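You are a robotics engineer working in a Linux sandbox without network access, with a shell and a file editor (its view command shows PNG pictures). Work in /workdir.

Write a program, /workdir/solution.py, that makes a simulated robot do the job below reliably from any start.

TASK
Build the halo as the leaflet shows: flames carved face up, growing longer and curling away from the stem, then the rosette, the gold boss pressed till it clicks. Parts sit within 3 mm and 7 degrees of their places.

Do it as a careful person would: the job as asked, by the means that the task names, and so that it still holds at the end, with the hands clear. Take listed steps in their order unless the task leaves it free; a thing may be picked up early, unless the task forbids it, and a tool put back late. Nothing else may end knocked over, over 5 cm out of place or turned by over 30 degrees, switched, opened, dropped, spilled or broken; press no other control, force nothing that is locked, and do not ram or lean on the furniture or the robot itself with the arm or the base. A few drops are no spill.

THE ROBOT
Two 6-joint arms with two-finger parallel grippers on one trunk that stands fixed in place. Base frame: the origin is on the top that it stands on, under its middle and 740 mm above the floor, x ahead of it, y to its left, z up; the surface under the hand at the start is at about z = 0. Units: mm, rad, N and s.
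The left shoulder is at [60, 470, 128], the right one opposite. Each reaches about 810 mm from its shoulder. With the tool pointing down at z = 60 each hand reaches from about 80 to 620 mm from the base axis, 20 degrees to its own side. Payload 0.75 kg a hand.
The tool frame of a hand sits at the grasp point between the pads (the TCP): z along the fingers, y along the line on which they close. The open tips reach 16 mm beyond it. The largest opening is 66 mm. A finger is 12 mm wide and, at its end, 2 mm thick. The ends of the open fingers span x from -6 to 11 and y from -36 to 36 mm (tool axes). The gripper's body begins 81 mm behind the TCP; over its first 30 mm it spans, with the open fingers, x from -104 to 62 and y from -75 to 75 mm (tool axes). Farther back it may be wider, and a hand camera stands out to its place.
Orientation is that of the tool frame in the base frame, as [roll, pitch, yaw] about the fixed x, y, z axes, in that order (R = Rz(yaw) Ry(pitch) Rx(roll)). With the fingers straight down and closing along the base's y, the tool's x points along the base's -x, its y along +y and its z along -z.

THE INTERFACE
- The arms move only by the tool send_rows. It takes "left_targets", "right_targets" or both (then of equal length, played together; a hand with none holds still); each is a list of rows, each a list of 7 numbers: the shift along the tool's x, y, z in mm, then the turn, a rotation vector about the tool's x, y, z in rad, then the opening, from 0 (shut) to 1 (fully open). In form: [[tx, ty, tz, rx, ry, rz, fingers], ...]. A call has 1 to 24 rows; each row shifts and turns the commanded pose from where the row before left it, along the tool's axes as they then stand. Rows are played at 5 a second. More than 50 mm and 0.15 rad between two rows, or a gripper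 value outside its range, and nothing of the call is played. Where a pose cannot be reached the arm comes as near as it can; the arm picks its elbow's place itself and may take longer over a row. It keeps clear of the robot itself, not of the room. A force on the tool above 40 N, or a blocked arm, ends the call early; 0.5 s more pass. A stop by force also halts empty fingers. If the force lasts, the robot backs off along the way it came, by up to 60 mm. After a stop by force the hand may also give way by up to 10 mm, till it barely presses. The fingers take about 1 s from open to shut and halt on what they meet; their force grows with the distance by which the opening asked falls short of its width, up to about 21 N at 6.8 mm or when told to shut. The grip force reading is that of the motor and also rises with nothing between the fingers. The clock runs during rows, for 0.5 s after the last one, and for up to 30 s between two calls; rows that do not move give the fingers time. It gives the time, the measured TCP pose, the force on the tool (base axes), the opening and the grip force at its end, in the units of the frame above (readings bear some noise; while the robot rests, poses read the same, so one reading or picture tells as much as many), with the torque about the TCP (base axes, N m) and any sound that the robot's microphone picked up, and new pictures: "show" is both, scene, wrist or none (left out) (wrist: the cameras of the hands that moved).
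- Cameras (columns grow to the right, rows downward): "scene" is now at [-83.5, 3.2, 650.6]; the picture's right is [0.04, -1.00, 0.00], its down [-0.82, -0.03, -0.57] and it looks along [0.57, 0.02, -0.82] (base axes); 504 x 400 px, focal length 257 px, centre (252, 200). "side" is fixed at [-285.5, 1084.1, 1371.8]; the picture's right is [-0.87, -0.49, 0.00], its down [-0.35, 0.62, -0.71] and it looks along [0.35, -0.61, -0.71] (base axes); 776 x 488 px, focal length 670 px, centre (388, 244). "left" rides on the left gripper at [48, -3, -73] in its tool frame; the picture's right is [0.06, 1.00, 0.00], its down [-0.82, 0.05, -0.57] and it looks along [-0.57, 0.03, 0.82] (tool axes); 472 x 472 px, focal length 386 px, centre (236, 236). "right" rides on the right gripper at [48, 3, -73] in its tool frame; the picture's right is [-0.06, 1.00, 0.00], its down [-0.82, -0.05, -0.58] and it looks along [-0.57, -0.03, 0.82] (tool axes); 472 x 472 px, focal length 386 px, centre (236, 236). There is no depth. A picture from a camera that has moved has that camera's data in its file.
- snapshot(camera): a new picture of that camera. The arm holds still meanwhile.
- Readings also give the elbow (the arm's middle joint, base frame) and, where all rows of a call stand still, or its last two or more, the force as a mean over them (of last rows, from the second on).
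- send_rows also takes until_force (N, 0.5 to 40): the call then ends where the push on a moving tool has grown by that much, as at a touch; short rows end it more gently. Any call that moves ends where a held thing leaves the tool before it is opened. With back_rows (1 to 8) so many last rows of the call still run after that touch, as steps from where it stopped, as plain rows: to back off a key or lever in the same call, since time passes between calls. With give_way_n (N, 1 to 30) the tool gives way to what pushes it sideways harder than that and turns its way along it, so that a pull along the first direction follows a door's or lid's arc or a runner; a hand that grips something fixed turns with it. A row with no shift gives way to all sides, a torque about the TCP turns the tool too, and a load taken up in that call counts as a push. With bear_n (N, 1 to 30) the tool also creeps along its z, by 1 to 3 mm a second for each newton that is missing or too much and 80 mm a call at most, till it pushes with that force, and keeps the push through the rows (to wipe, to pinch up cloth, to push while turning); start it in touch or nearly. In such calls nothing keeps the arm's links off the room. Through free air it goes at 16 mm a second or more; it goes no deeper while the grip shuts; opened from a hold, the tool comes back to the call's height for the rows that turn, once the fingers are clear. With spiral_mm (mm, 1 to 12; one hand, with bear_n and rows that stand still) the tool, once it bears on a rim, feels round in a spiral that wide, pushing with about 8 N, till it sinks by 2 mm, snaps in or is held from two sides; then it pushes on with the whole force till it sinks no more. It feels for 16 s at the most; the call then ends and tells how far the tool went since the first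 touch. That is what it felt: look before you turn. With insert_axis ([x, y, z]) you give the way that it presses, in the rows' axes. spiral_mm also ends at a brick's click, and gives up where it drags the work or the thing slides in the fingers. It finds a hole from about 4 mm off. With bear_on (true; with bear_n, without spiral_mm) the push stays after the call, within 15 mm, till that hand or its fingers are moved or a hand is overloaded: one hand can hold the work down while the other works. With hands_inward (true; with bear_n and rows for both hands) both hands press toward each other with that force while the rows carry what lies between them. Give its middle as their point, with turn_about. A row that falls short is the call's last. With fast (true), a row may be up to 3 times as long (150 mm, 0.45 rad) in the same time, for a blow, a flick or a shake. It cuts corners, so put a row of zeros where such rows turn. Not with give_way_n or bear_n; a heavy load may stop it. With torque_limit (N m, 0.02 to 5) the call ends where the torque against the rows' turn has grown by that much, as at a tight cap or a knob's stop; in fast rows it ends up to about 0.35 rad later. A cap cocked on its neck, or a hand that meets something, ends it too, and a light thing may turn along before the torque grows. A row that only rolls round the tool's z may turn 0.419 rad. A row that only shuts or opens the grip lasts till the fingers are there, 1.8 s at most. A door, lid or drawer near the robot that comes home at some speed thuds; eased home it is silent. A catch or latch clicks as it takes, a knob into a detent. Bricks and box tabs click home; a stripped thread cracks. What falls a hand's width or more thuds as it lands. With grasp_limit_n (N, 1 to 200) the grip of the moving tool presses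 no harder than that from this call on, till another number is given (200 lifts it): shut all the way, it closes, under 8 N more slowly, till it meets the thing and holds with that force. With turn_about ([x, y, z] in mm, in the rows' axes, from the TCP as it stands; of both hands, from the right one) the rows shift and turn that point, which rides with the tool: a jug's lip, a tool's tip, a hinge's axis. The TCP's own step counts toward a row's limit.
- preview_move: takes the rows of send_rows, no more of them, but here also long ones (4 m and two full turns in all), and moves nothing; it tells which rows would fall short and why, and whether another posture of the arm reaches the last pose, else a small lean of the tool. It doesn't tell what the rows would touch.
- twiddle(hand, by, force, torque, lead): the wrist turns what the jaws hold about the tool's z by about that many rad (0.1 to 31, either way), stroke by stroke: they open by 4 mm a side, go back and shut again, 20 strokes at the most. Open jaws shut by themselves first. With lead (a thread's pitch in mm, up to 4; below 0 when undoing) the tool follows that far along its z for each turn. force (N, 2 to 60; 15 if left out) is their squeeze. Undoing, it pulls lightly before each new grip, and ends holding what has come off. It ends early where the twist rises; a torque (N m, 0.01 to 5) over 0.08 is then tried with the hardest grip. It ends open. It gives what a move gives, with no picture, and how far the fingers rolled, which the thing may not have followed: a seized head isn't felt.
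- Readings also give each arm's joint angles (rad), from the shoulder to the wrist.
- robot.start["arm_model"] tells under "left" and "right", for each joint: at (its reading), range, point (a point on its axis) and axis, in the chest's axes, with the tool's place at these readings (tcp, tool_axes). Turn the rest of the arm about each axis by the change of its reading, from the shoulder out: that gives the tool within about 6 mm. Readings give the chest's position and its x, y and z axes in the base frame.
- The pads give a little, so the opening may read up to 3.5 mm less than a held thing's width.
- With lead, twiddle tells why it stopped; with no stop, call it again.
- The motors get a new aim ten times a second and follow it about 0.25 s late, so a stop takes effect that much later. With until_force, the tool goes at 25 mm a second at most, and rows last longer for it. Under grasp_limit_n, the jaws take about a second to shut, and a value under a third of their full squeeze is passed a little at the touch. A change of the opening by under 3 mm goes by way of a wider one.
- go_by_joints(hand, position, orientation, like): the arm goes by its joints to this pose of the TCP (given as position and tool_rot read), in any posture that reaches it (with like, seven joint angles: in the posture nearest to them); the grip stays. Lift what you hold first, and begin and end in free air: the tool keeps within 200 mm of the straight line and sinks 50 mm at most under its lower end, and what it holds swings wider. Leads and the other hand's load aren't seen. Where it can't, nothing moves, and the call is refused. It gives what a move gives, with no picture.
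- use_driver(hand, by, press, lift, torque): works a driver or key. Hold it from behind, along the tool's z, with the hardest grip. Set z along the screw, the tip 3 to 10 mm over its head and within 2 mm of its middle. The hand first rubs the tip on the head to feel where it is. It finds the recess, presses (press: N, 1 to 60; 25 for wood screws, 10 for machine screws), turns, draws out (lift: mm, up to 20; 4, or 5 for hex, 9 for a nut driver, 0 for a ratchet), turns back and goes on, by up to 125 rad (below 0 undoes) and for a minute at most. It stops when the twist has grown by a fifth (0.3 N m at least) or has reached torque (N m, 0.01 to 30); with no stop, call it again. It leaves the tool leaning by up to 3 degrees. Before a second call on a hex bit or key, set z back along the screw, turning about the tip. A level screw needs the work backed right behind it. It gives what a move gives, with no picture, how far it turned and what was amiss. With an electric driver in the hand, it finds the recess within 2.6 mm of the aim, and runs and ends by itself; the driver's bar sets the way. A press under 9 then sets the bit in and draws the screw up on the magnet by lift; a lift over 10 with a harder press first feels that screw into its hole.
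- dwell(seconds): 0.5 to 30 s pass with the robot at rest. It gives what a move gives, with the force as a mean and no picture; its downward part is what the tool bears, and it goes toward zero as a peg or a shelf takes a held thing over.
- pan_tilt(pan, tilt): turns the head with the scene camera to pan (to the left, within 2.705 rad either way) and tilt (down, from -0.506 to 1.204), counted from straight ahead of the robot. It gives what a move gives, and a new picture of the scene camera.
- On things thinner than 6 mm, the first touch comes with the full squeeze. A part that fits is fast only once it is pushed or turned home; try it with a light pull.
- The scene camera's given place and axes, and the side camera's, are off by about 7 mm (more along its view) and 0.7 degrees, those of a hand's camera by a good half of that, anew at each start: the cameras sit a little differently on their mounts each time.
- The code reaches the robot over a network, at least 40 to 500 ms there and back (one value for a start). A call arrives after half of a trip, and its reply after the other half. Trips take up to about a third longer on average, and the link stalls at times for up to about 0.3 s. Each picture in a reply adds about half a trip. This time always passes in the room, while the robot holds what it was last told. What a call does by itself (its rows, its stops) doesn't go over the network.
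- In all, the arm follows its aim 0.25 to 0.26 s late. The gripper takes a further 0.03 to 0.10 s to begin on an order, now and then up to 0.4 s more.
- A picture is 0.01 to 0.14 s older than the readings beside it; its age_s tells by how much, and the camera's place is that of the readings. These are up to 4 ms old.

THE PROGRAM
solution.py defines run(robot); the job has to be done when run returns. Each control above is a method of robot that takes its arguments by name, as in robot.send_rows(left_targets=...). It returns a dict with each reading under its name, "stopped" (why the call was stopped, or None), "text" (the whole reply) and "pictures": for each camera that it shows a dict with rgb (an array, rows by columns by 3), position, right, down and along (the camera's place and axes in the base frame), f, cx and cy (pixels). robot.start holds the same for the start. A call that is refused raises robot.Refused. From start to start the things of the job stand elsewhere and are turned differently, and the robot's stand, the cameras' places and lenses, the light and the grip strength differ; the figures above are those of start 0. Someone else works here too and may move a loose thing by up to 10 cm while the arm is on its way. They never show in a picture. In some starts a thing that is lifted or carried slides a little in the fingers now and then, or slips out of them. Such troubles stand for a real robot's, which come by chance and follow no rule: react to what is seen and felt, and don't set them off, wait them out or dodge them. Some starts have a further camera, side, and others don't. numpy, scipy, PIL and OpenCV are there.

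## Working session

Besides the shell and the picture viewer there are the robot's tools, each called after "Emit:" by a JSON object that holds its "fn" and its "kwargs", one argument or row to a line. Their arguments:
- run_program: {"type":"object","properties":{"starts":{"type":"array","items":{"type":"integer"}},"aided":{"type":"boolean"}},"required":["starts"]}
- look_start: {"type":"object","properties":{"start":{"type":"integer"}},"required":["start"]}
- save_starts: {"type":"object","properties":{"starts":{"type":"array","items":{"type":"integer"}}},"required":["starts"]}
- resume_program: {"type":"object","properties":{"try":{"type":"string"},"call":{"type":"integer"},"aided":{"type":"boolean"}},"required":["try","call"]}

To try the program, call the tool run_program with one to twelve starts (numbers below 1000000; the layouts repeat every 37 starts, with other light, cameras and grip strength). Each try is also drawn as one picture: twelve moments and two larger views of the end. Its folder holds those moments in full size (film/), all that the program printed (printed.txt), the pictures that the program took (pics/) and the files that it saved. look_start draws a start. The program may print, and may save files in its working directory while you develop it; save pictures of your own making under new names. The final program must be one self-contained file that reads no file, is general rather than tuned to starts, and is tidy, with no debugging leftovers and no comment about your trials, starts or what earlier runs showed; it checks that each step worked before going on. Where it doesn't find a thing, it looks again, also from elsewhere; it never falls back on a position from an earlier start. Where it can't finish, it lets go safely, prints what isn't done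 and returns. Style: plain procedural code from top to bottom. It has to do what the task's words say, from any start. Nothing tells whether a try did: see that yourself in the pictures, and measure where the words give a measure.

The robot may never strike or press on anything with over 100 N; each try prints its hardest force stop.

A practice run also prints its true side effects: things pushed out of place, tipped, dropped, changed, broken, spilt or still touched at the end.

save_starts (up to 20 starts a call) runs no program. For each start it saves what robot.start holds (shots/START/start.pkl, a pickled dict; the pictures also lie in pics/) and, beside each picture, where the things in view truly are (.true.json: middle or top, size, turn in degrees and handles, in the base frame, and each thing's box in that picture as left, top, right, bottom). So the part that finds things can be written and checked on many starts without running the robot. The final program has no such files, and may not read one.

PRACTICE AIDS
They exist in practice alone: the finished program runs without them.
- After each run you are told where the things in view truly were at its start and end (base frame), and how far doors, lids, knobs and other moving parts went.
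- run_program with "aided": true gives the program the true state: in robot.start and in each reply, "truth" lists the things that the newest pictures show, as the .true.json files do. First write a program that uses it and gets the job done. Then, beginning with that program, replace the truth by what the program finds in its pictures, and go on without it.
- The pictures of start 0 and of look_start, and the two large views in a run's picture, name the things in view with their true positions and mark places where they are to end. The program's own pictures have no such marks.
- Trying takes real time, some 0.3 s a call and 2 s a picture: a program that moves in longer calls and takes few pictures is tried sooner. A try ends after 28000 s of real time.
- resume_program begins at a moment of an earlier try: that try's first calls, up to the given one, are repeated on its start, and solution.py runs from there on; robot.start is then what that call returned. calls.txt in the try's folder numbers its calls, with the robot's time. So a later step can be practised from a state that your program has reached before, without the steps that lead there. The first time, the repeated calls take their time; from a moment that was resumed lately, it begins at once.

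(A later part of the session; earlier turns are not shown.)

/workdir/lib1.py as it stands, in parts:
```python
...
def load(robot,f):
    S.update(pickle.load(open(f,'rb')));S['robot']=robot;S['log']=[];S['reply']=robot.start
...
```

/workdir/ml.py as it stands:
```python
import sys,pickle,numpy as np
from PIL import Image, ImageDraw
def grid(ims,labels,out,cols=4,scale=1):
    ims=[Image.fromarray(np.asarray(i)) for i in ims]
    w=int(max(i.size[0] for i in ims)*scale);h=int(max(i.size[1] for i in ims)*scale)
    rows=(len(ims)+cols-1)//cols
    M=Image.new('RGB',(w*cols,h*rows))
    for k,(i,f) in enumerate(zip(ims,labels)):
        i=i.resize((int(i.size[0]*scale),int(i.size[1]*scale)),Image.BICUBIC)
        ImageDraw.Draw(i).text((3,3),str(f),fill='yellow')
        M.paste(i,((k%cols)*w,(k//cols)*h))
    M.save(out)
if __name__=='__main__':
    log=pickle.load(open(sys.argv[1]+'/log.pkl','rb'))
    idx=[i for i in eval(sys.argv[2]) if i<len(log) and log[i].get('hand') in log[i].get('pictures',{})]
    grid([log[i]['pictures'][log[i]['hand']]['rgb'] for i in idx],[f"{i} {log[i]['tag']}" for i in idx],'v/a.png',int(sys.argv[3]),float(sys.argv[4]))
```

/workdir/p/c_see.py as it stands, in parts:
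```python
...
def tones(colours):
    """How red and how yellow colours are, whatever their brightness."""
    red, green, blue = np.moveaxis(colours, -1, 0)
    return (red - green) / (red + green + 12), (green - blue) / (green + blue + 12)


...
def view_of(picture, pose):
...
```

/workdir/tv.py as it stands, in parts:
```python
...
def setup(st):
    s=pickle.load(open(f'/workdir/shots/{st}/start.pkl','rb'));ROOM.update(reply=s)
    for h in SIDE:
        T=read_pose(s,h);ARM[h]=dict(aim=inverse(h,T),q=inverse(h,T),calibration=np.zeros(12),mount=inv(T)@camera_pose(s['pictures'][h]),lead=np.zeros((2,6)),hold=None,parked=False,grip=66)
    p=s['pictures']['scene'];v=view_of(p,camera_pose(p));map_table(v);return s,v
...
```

View /workdir/runs/021_start24/film.png

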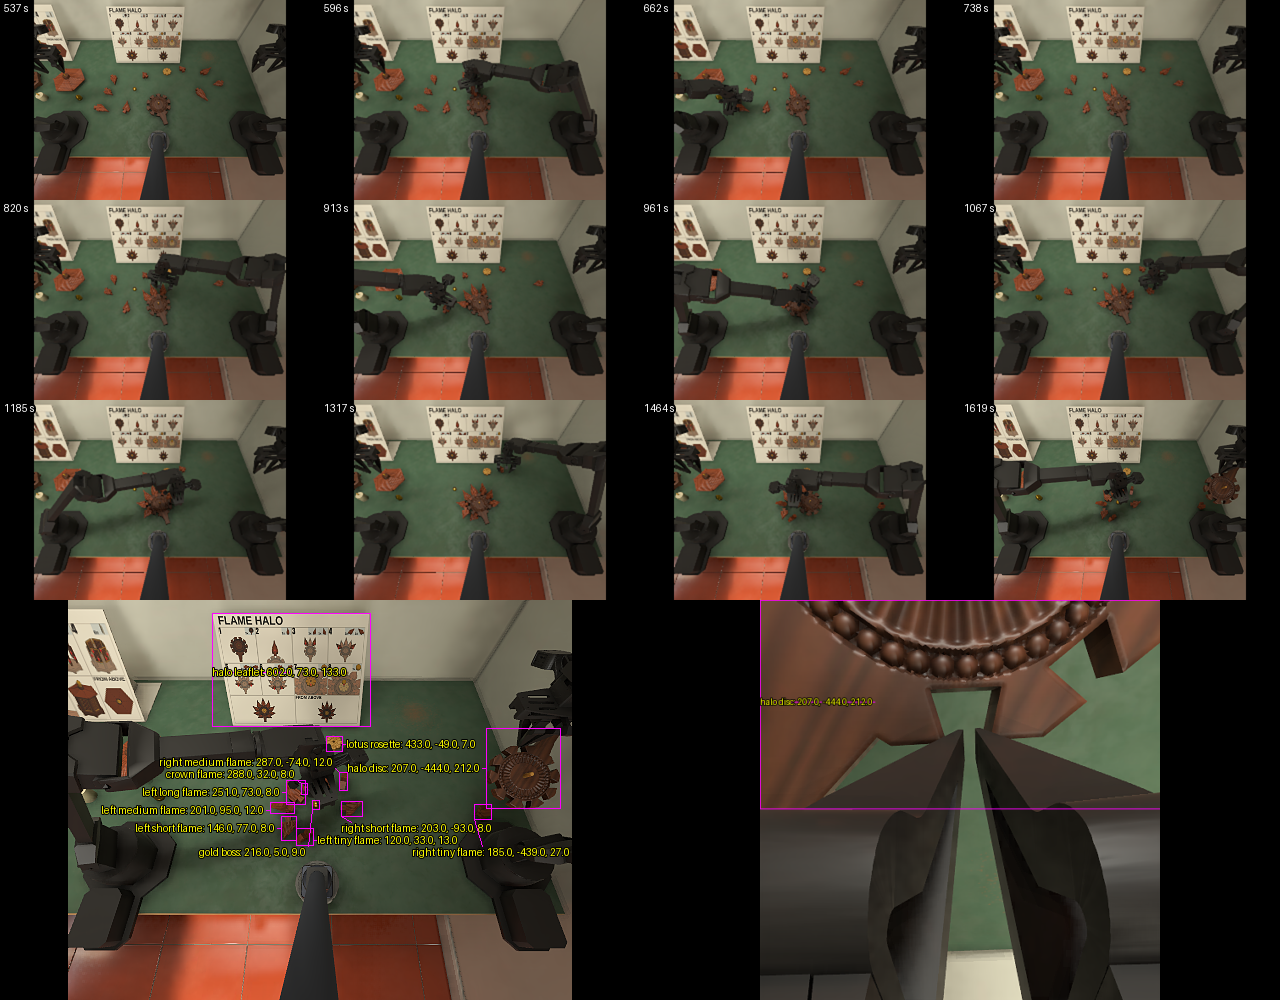

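```bash
cd /workdir; cat runs/021_start24/log.txt | cut -c1-220 | head -50; diff <(head -404 runs/021_start24/calls.txt) runs/020_start24/calls.txt | head
```

```text
## 404 before {'name': 'halo disc', 'centre': [205.0, -443.0, 220.0], 'size': [137.0, 182.0, 38.0], 'yaw': 52.0, 'tilt': 14, 'foot_top_z': [180.0, 260.0]}
## 404 before {'name': 'lotus rosette', 'centre': [433.0, -49.0, 7.0], 'size': [52.0, 52.0, 13.0], 'yaw': 134.0, 'tilt': 0, 'foot_top_z': [0.0, 13.0]}
## 404 before {'name': 'gold boss', 'centre': [214.0, 4.0, 9.0], 'size': [22.0, 22.0, 17.0], 'yaw': -43.0, 'tilt': 0, 'foot_top_z': [0.0, 17.0]}
405 l t1585 [202.7   3.6  74.5] F [-1.5, 9.2, -0.6] op 0.2 P   
    miss [-0.4 1.9 3.2 | -0.2 -0.6 -0.1] dq [ -3.4 -14.2  12.8   8.7  -4.6  -3.9] lead [  5.9   6.6 -23.8 -10.2   7.6   7.9] run [ 28  14 -29 -63  18  44]
   halo 68 0.35 [-7.7 0.6 -0.4 | 0.0 0.1 -0.5] [195.0 -0.6 -0.4 | -0.0 0.1 17.8]
406 l t1587 [203.2   1.8  55.6] F [0.7, -2.5, 4.2] op 0.2    
    miss [0.6 0.6 3.1 | -0.6 -0.6 -0.3] dq [ -1.9 -14.1  13.4   8.1 -12.1   1.7] lead [  3.2   6.5 -11.2  -9.    4.1   0.9] run [  2  32  20  -8 -48   2]
407 l t1591 [203.5   1.2  54.9] F [-2.0, 4.7, 0.2] op 0.2 P   
## 407 hover [0.3 -0.4 8.6 | -0.8 -0.8 -0.1]
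408 l t1595 [203.    1.9  51.6] F [-0.8, 6.0, 1.8] op 0.2 P   
## 408 touch [-0.2 0.3 5.1 | -0.9 -0.7 0.0]
409 l t1597 [203.5   0.1  49.2] F [0.1, -2.2, 3.8] op 0.2 P   
## 409 pressed 8 [0.3 -1.4 2.8 | -1.2 -0.8 -0.0] out the tool's z of: [2.967, -2.967]|chest position: [-0.1, -0.2, 127.9]|chest axes: [[1.0, 0.0, 0.0], [0.0, 1.0, 0.0], [0.0, 0.0, 1.0]]|head pan, tilt: [0.0, 1.1]|stops s
410 l t1599 [203.7   0.2  42.5] F [-0.1, -2.4, 3.2] op 0.2 P   
## 410 pressed 14 [0.4 -1.2 -4.1 | -1.1 -0.8 -0.0] out the tool's z of: [2.967, -2.967]|chest position: [-0.1, -0.2, 127.9]|chest axes: [[1.0, 0.0, 0.0], [0.0, 1.0, 0.0], [0.0, 0.0, 1.0]]|head pan, tilt: [0.0, 1.1]|stops
411 l t1602 [203.9   0.1  36.1] F [1.2, -0.6, 4.2] op 0.2 P   
## 411 pressed 20 [0.3 -1.5 -10.4 | -1.1 -0.8 0.0] out the tool's z of: [2.967, -2.967]|chest position: [-0.1, -0.2, 127.9]|chest axes: [[1.0, 0.0, 0.0], [0.0, 1.0, 0.0], [0.0, 0.0, 1.0]]|head pan, tilt: [0.0, 1.1]|stops
412 l t1605 [203.7   0.6  30.4] F [0.3, -1.8, 3.9] op 0.2 P   
## 412 pressed 26 [0.6 -0.6 -16.3 | -1.1 -0.9 0.0] out the tool's z of: [2.967, -2.967]|chest position: [-0.1, -0.2, 127.9]|chest axes: [[1.0, 0.0, 0.0], [0.0, 1.0, 0.0], [0.0, 0.0, 1.0]]|head pan, tilt: [0.0, 1.1]|stops
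413 l t1607 [204.    0.7  25.2] F [1.0, -2.0, 3.9] op 0.2 P   
## 413 pressed 32 [0.8 -0.7 -21.0 | -1.2 -1.0 0.2] out the tool's z of: [2.967, -2.967]|chest position: [-0.1, -0.2, 127.9]|chest axes: [[1.0, 0.0, 0.0], [0.0, 1.0, 0.0], [0.0, 0.0, 1.0]]|head pan, tilt: [0.0, 1.1]|stops
414 l t1609 [203.9   0.8  18.1] F [0.9, -2.8, 3.6] op 0.2 P   
## 414 pressed 38 [0.5 -0.6 -28.4 | -1.1 -1.0 0.3] out the tool's z of: [2.967, -2.967]|chest position: [-0.1, -0.2, 127.9]|chest axes: [[1.0, 0.0, 0.0], [0.0, 1.0, 0.0], [0.0, 0.0, 1.0]]|head pan, tilt: [0.0, 1.1]|stops
415 l t1611 [203.5  -0.2  12.3] F [0.6, -2.3, 3.8] op 0.2 P   
## 415 pressed 44 [0.3 -1.4 -34.0 | -1.1 -1.0 0.2] out the tool's z of: [2.967, -2.967]|chest position: [-0.1, -0.2, 127.9]|chest axes: [[1.0, 0.0, 0.0], [0.0, 1.0, 0.0], [0.0, 0.0, 1.0]]|head pan, tilt: [0.0, 1.1]|stops
416 l t1614 [203.    0.    7.5] F [-0.3, -1.5, 4.1] op 0.2 P   
## 416 pressed 50 [-0.3 -1.4 -39.1 | -1.3 -1.1 0.3] out the tool's z of: [2.967, -2.967]|chest position: [-0.1, -0.2, 127.9]|chest axes: [[1.0, 0.0, 0.0], [0.0, 1.0, 0.0], [0.0, 0.0, 1.0]]|head pan, tilt: [0.0, 1.1]|stop
417 l t1619 [201.7   5.3  77.6] F [-0.3, -0.7, -6.1] op 0.2 P   
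    miss [-1.5 3.7 0.9 | -0.1 -0.3 -0.3] dq [ -3.2 -17.4  26.    5.4 -11.8   0.9] lead [  4.6 -17.2 -37.   -6.3  14.8   3.1] run [   5  -64 -131  -12  222   16]
## 417 after {'name': 'halo disc', 'centre': [207.0, -444.0, 212.0], 'size': [137.0, 182.0, 38.0], 'yaw': 54.0, 'tilt': 21, 'foot_top_z': [155.0, 269.0]}
## 417 after {'name': 'lotus rosette', 'centre': [433.0, -49.0, 7.0], 'size': [52.0, 52.0, 13.0], 'yaw': 134.0, 'tilt': 0, 'foot_top_z': [0.0, 13.0]}
## 417 after {'name': 'gold boss', 'centre': [216.0, 5.0, 9.0], 'size': [22.0, 22.0, 17.0], 'yaw': -43.0, 'tilt': 0, 'foot_top_z': [0.0, 17.0]}
117c117
< 117 575.7 s pan_tilt
---
> 117 575.8 s pan_tilt
120,124c120,124
< 120 586.2 s send_rows
< 121 588.5 s send_rows
< 122 593.1 s send_rows
< 123 595.5 s send_rows
< 124 599.2 s send_rows
```

```bash
cd /workdir && ls runs/020_start24/pics | grep png | tail -34 | tr '\n' ' '; cat mm.py; ls runs/020_start24/v3[6-9]* runs/020_start24/v4* | tr '\n' ' '; python3 mm.py 4 0.5 runs/020_start24/v{367,369,372,376,382,384,391,393,396,400,402,404}.jpg
```

```text
409_right.png 410_right.png 411_right.png 415_right.png 418_scene.png 419_right.png 422_right.png 423_right.png 426_right.png 427_right.png 428_right.png 429_right.png 430_right.png 431_right.png 432_right.png 433_right.png 434_right.png 435_right.png 436_right.png 438_right.png 441_scene.png 442_left.png 443_left.png 444_left.png 447_left.png 448_left.png 451_left.png 452_left.png 453_left.png 454_left.png 455_left.png 456_left.png 457_left.png 459_left.png import sys,glob
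from ml import grid
from PIL import Image
import numpy as np
fs=[f for a in sys.argv[3:] for f in sorted(glob.glob(a))]
grid([np.array(Image.open(f).convert('RGB').resize((472,int(472*Image.open(f).size[1]/Image.open(f).size[0])),Image.LANCZOS)) for f in fs],[f.split('/')[-1] for f in fs],'v/a.png',int(sys.argv[1]),float(sys.argv[2]))
runs/020_start24/v361.jpg runs/020_start24/v365.jpg runs/020_start24/v368.jpg runs/020_start24/v369.jpg runs/020_start24/v372.jpg runs/020_start24/v373.jpg runs/020_start24/v374.jpg runs/020_start24/v375.jpg runs/020_start24/v376.jpg runs/020_start24/v377.jpg runs/020_start24/v378.jpg runs/020_start24/v379.jpg runs/020_start24/v380.jpg runs/020_start24/v381.jpg runs/020_start24/v382.jpg runs/020_start24/v384.jpg runs/020_start24/v387.jpg runs/020_start24/v388.jpg runs/020_start24/v389.jpg runs/020_start24/v392.jpg runs/020_start24/v393.jpg runs/020_start24/v396.jpg runs/020_start24/v397.jpg runs/020_start24/v398.jpg runs/020_start24/v399.jpg runs/020_start24/v400.jpg runs/020_start24/v401.jpg runs/020_start24/v402.jpg runs/020_start24/v404.jpg 
```

```bash
cd /workdir && python3 mm.py 4 0.7 runs/020_start24/pics/{423,426,427,431,436,438}_right.png runs/020_start24/pics/{444,447,448,451,457,459}_left.png
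```

```text
(no output)
```

View /workdir/v/a.png

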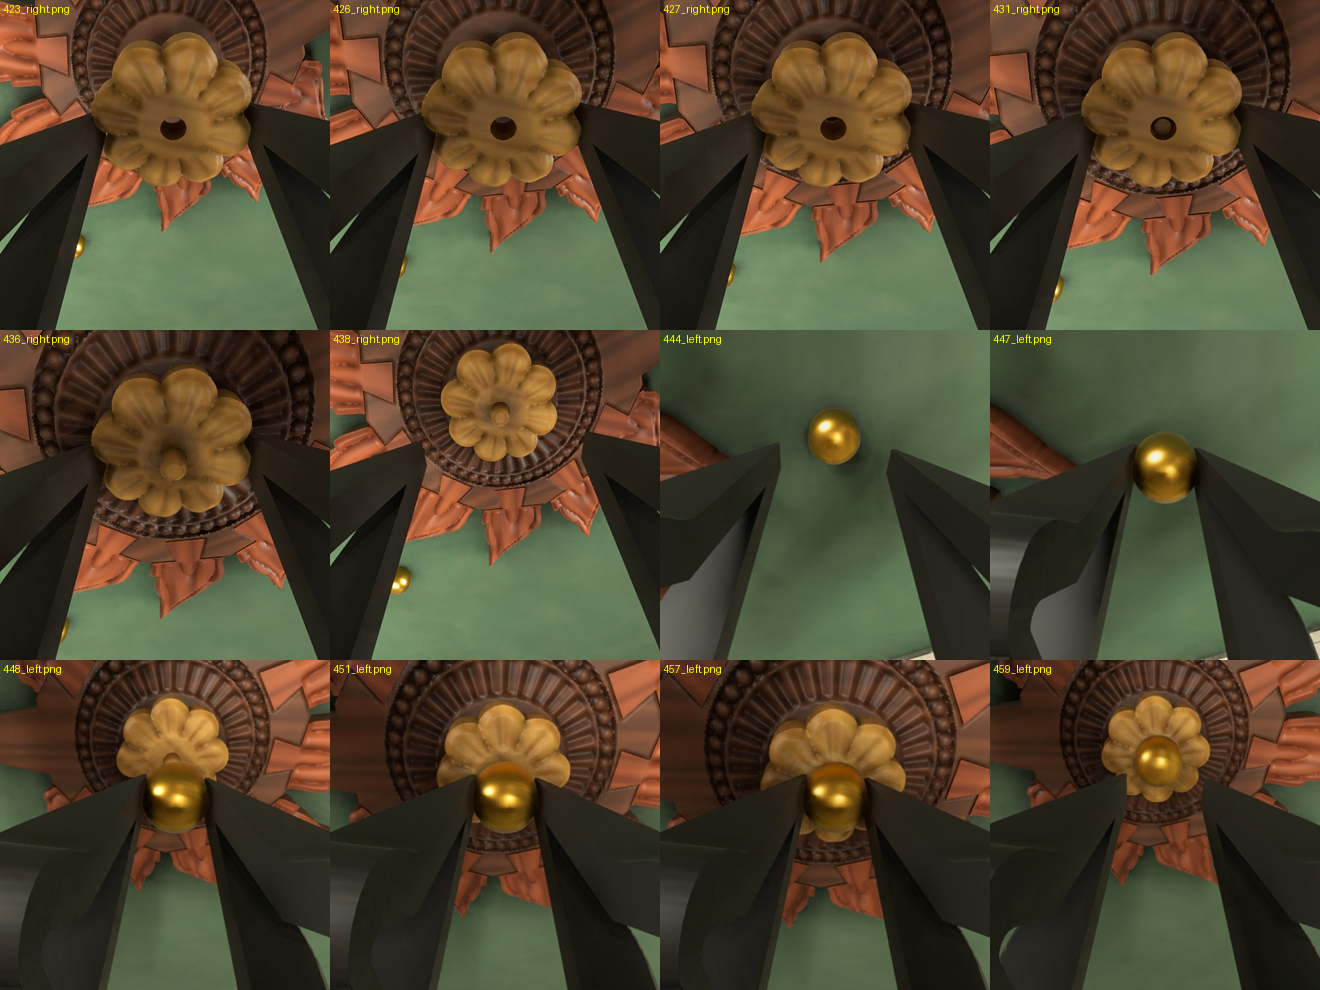

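```bash
cd /workdir && cat tv.py | head -60; ls shots/0 shots/0/pics; python3 - <<'E'
import json,glob
print(open(glob.glob('/workdir/shots/0/pics/*scene.true.json')[0]).read()[:600])
E
```

```text
import sys,os
src=''.join(open('/workdir/p/'+f).read() for f in ('a_base.py','b_arm.py','c_see.py','d_job.py','dbg.py'))
exec(src)
os.chdir('/workdir')
from truths import truth as TR
NAME={'halo disc':DISC,'lotus rosette':ROSETTE,'gold boss':BOSS}
def tpose(t):
    n=NAME.get(t['name'],t['name']);a=np.radians(t['yaw'])
    if n==DISC: return flat(*t['centre'][:2],a+np.pi/2)@shift(26,0,0)
    if n not in FLAMES: return flat(*t['centre'][:2],a)
    P=PART[n]['solids'][0][0];return flat(*t['centre'][:2],a)@frame(-(P.min(0)+P.max(0))/2)
def places(st): return {NAME.get(n,n):tpose(t) for n,t in TR(st).items()}
def setup(st):
    s=pickle.load(open(f'/workdir/shots/{st}/start.pkl','rb'));ROOM.update(reply=s)
    for h in SIDE:
        T=read_pose(s,h);ARM[h]=dict(aim=inverse(h,T),q=inverse(h,T),calibration=np.zeros(12),mount=inv(T)@camera_pose(s['pictures'][h]),lead=np.zeros((2,6)),hold=None,parked=False,grip=66)
    p=s['pictures']['scene'];v=view_of(p,camera_pose(p));map_table(v);return s,v
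DBG['draw']=False
def dbg_note(*a): pass
if __name__=='__main__':
  for st in range(37):
    s,v=setup(st);P=places(st);B=blobs(v,.17)
    C={n:apply(T,PART[n]['centre']) if n in PART else T[:3,3] for n,T in P.items()}
    miss=[n[:9] for n in PART if n in C and min(norm((b['place']-C[n])[:2]) for b in B)>25]
    extra=[(b['place'][:2].round().tolist(),int(b['area'])) for b in B if min(norm((b['place']-c)[:2]) for c in C.values())>30]
    d=max([r for b in B for r in likeness(v,b,[DISC])],key=lambda r:r[0],default=None)
    ys,ft=ROOM['foot'];lf=P.get('halo leaflet')
    print(st,'wall',ROOM['right wall'],ROOM['back wall'],'foot',[int(np.interp(y,ys,ft)) for y in range(-400,500,100)],'L',None if lf is None else (lf[:2,3]-[96,0]),'disc',d and (round(d[0],2),show6(gap(d[2],P[DISC]))),miss,extra)
shots/0:
pics
start.pkl

shots/0/pics:
000_left.json
000_left.png
000_left.true.json
000_right.json
000_right.png
000_right.true.json
000_scene.json
000_scene.png
000_scene.true.json
000_side.json
000_side.png
000_side.true.json
{"time_s": 0.0, "things": [{"name": "halo disc", "centre": [376.0, -36.0, 19.0], "size": [137.0, 182.0, 38.0], "yaw": -89.0, "tilt": 0, "foot_top_z": [0.0, 38.0], "box": [250, 169, 293, 221]}, {"name": "crown flame", "centre": [186.0, -173.0, 8.0], "size": [94.0, 40.0, 16.0], "yaw": -125.0, "tilt": 0, "foot_top_z": [0.0, 16.0], "box": [306, 241, 340, 266]}, {"name": "left long flame", "centre": [385.0, 131.0, 8.0], "size": [81.0, 45.0, 16.0], "yaw": 155.0, "tilt": 0, "foot_top_z": [0.0, 16.0], "box": [204, 178, 228, 197]}, {"name": "right long flame", "centre": [543.0, -360.0, 8.0], "size": [8
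```

```bash
cd /workdir && cat > t11.py <<'E'
from tv import *
from PIL import Image
import json,glob
for st in range(0,37,2):
    s,v=setup(st)
    out=[]
    for t in json.load(open(f'shots/{st}/pics/000_scene.true.json'))['things']:
        if t['name'] in('halo disc','crown flame','lotus rosette','gold boss'):
            l,tp,r,b=t['box'];m=v['warmth'][tp:b,l:r]>0.2
            if m.sum()<5: continue
            R,Y=tones(v['smooth'][tp:b,l:r][m]);out.append('%s %.2f %.2f'%(t['name'][:5],np.median(R)-v['table'][0],np.median(Y)-v['table'][1]))
    print(st,np.round(v['table'],2).tolist(),out)
ims=[]
for f in ['423_right','436_right','438_right','447_left','448_left','451_left','457_left','459_left']:
    im=np.array(Image.open('runs/020_start24/pics/%s.png'%f).convert('RGB'))
    v=view_of(dict(rgb=im,f=386,cx=236,cy=236),np.eye(4));R,Y=tones(v['smooth']);print(f,v['table'])
    g=(Y-v['table'][1])-0.6*np.maximum(R-v['table'][0],0)
    ims.append(cv2.applyColorMap(((g+.15)/.45*255).clip(0,255).astype(np.uint8),cv2.COLORMAP_JET))
cv2.imwrite('v/b.png',cv2.resize(np.vstack([np.hstack(ims[:4]),np.hstack(ims[4:])]),None,fx=.65,fy=.65))
E
python3 t11.py
```

```text
0 [-0.09000000357627869, 0.15000000596046448] ['halo  0.33 0.03', 'crown 0.40 0.06', 'lotus 0.27 0.17', 'gold  0.20 0.24']
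2 [-0.09000000357627869, 0.11999999731779099] ['halo  0.31 0.04', 'crown 0.37 0.07', 'lotus 0.25 0.17', 'gold  0.18 0.24']
4 [-0.10000000149011612, 0.11999999731779099] ['halo  0.28 0.00', 'crown 0.35 0.05', 'lotus 0.24 0.16', 'gold  0.19 0.23']Traceback (most recent call last):
  File "/workdir/t11.py", line 9, in <module>
    l,tp,r,b=t['box'];m=v['warmth'][tp:b,l:r]>0.2
             ~^^^^^^^
KeyError: 'box'
```

View /workdir/v/b.png

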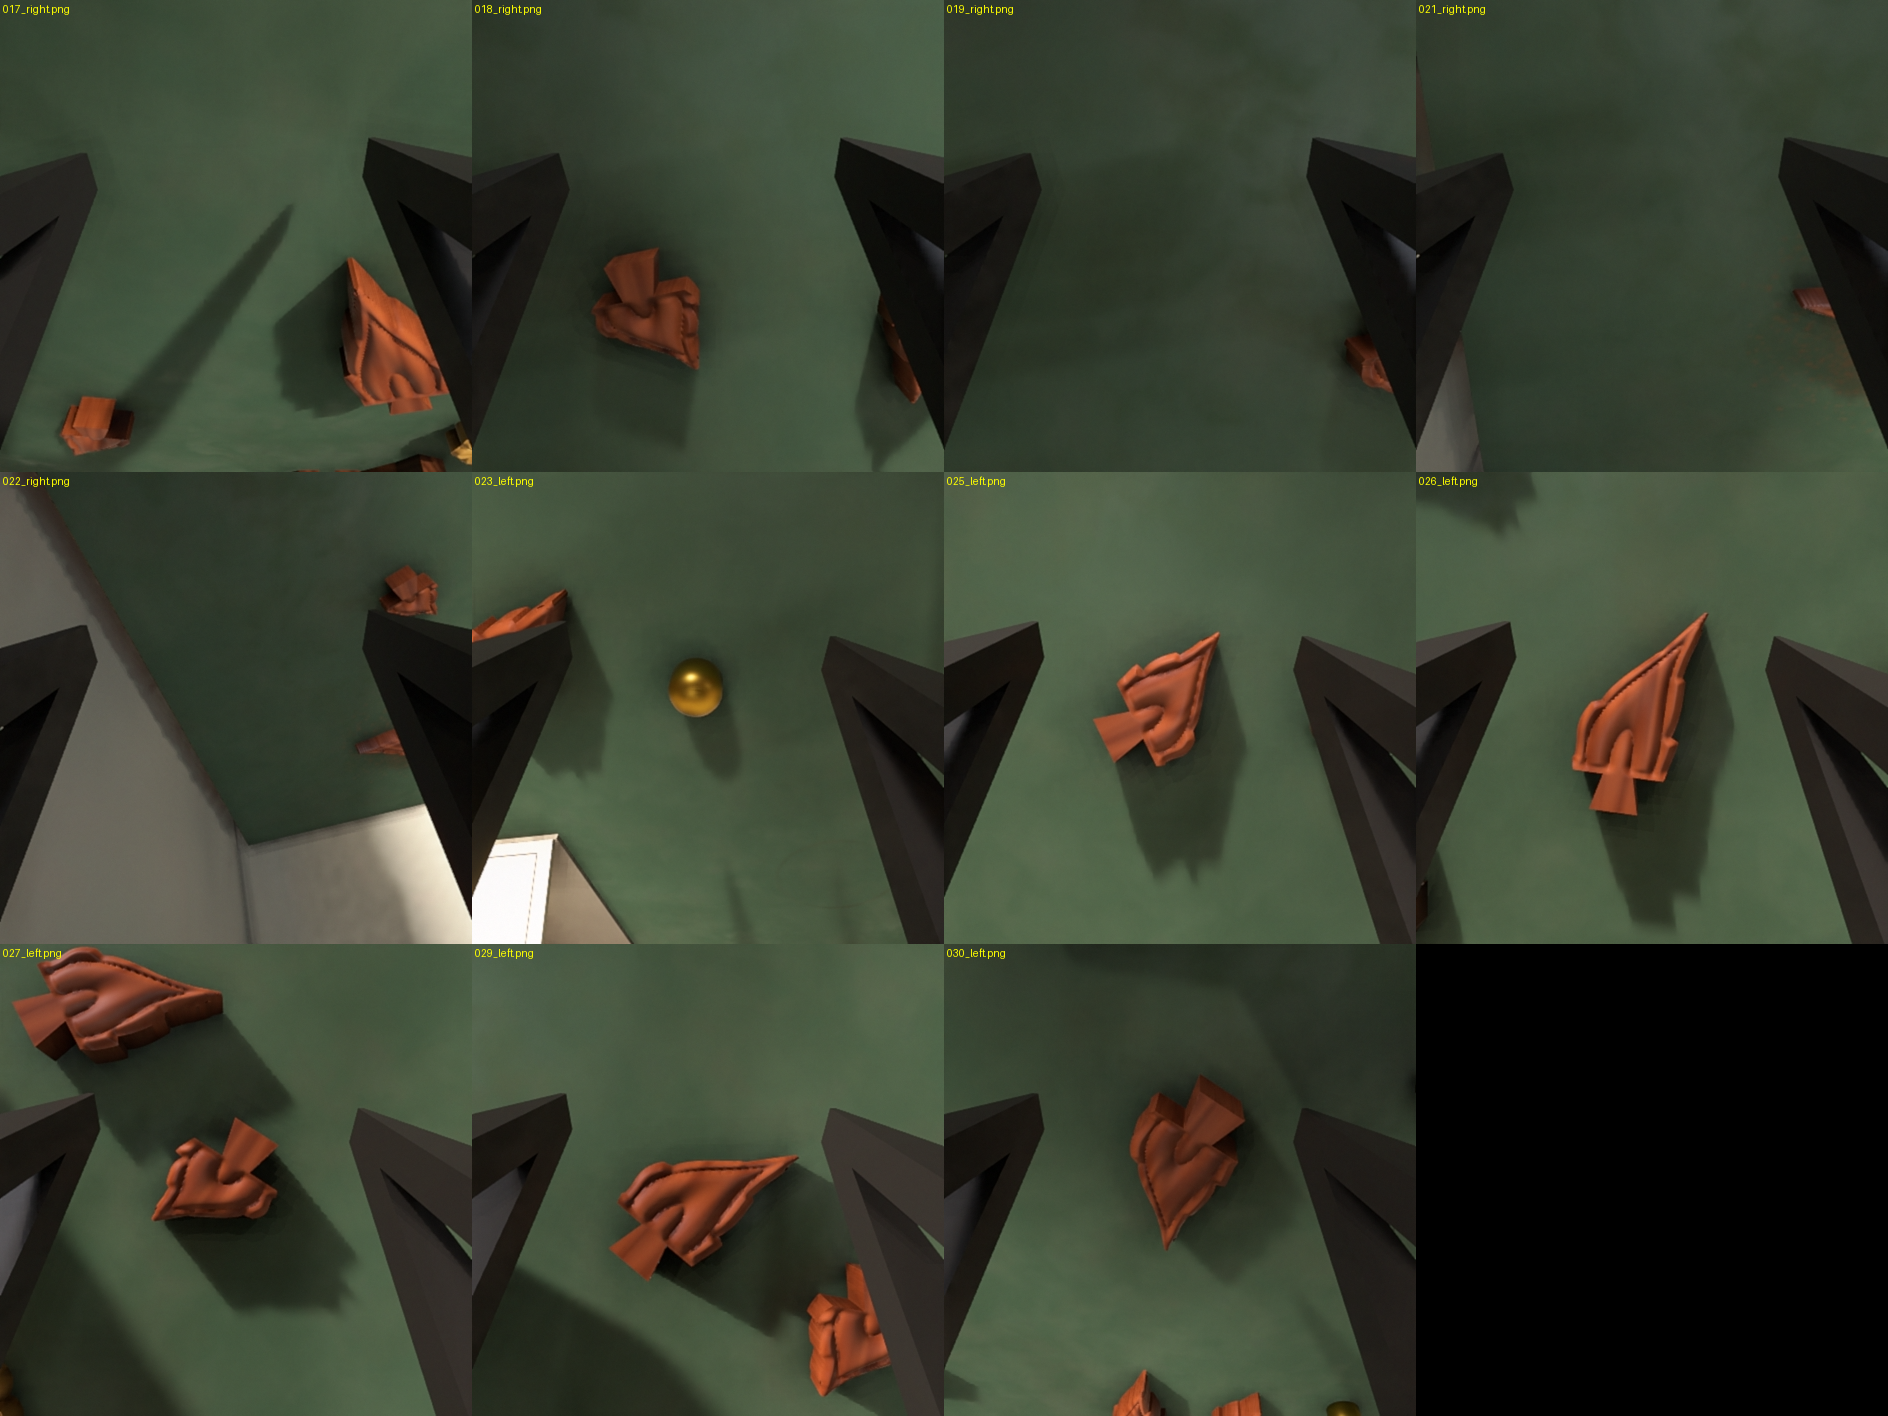

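```bash
cd /workdir && sed -i "s/if t\['name'\] in(/if 'box' in t and t['name'] in(/; s/range(0,37,2)/range(6,37,3)/" t11.py && python3 t11.py
```

```text
6 [-0.12999999523162842, 0.10999999940395355] ['halo  0.29 0.01', 'crown 0.37 0.06', 'lotus 0.25 0.17']
9 [-0.10999999940395355, 0.10999999940395355] ['halo  0.26 -0.01', 'crown 0.36 0.05', 'lotus 0.24 0.18']
12 [-0.09000000357627869, 0.10999999940395355] ['halo  0.29 0.01', 'crown 0.35 0.04', 'lotus 0.25 0.18', 'gold  0.18 0.24']
15 [-0.07999999821186066, 0.15000000596046448] ['halo  0.30 0.01', 'crown 0.35 0.04', 'lotus 0.25 0.17', 'gold  0.21 0.24']
18 [-0.10000000149011612, 0.09000000357627869] ['halo  0.27 -0.02', 'crown 0.37 0.06', 'lotus 0.25 0.18', 'gold  0.19 0.27']
21 [-0.10999999940395355, 0.11999999731779099] ['halo  0.28 -0.00', 'crown 0.34 0.02', 'lotus 0.25 0.18', 'gold  0.20 0.22']
24 [-0.07999999821186066, 0.15000000596046448] ['halo  0.27 -0.01', 'crown 0.34 0.02', 'lotus 0.24 0.18', 'gold  0.18 0.22']
27 [-0.10000000149011612, 0.12999999523162842] ['halo  0.32 0.03', 'crown 0.40 0.08', 'lotus 0.25 0.21', 'gold  0.18 0.27']
30 [-0.09000000357627869, 0.11999999731779099] ['halo  0.27 -0.01', 'crown 0.35 0.06', 'lotus 0.24 0.17', 'gold  0.17 0.22']
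33 [-0.09000000357627869, 0.09000000357627869] ['halo  0.28 0.00', 'crown 0.35 0.06', 'lotus 0.24 0.18']
36 [-0.07999999821186066, 0.15000000596046448] ['halo  0.27 -0.01', 'crown 0.33 0.02', 'lotus 0.24 0.17']
423_right (np.float32(-0.101517804), np.float32(0.15184064))
436_right (np.float32(-0.09481965), np.float32(0.14996918))
438_right (np.float32(-0.10271033), np.float32(0.15198573))
447_left (np.float32(-0.09905837), np.float32(0.16058747))
448_left (np.float32(-0.08500661), np.float32(0.15776016))
451_left (np.float32(-0.07334403), np.float32(0.15401928))
457_left (np.float32(-0.006175679), np.float32(0.14491676))
459_left (np.float32(-0.08807864), np.float32(0.16035381))
```

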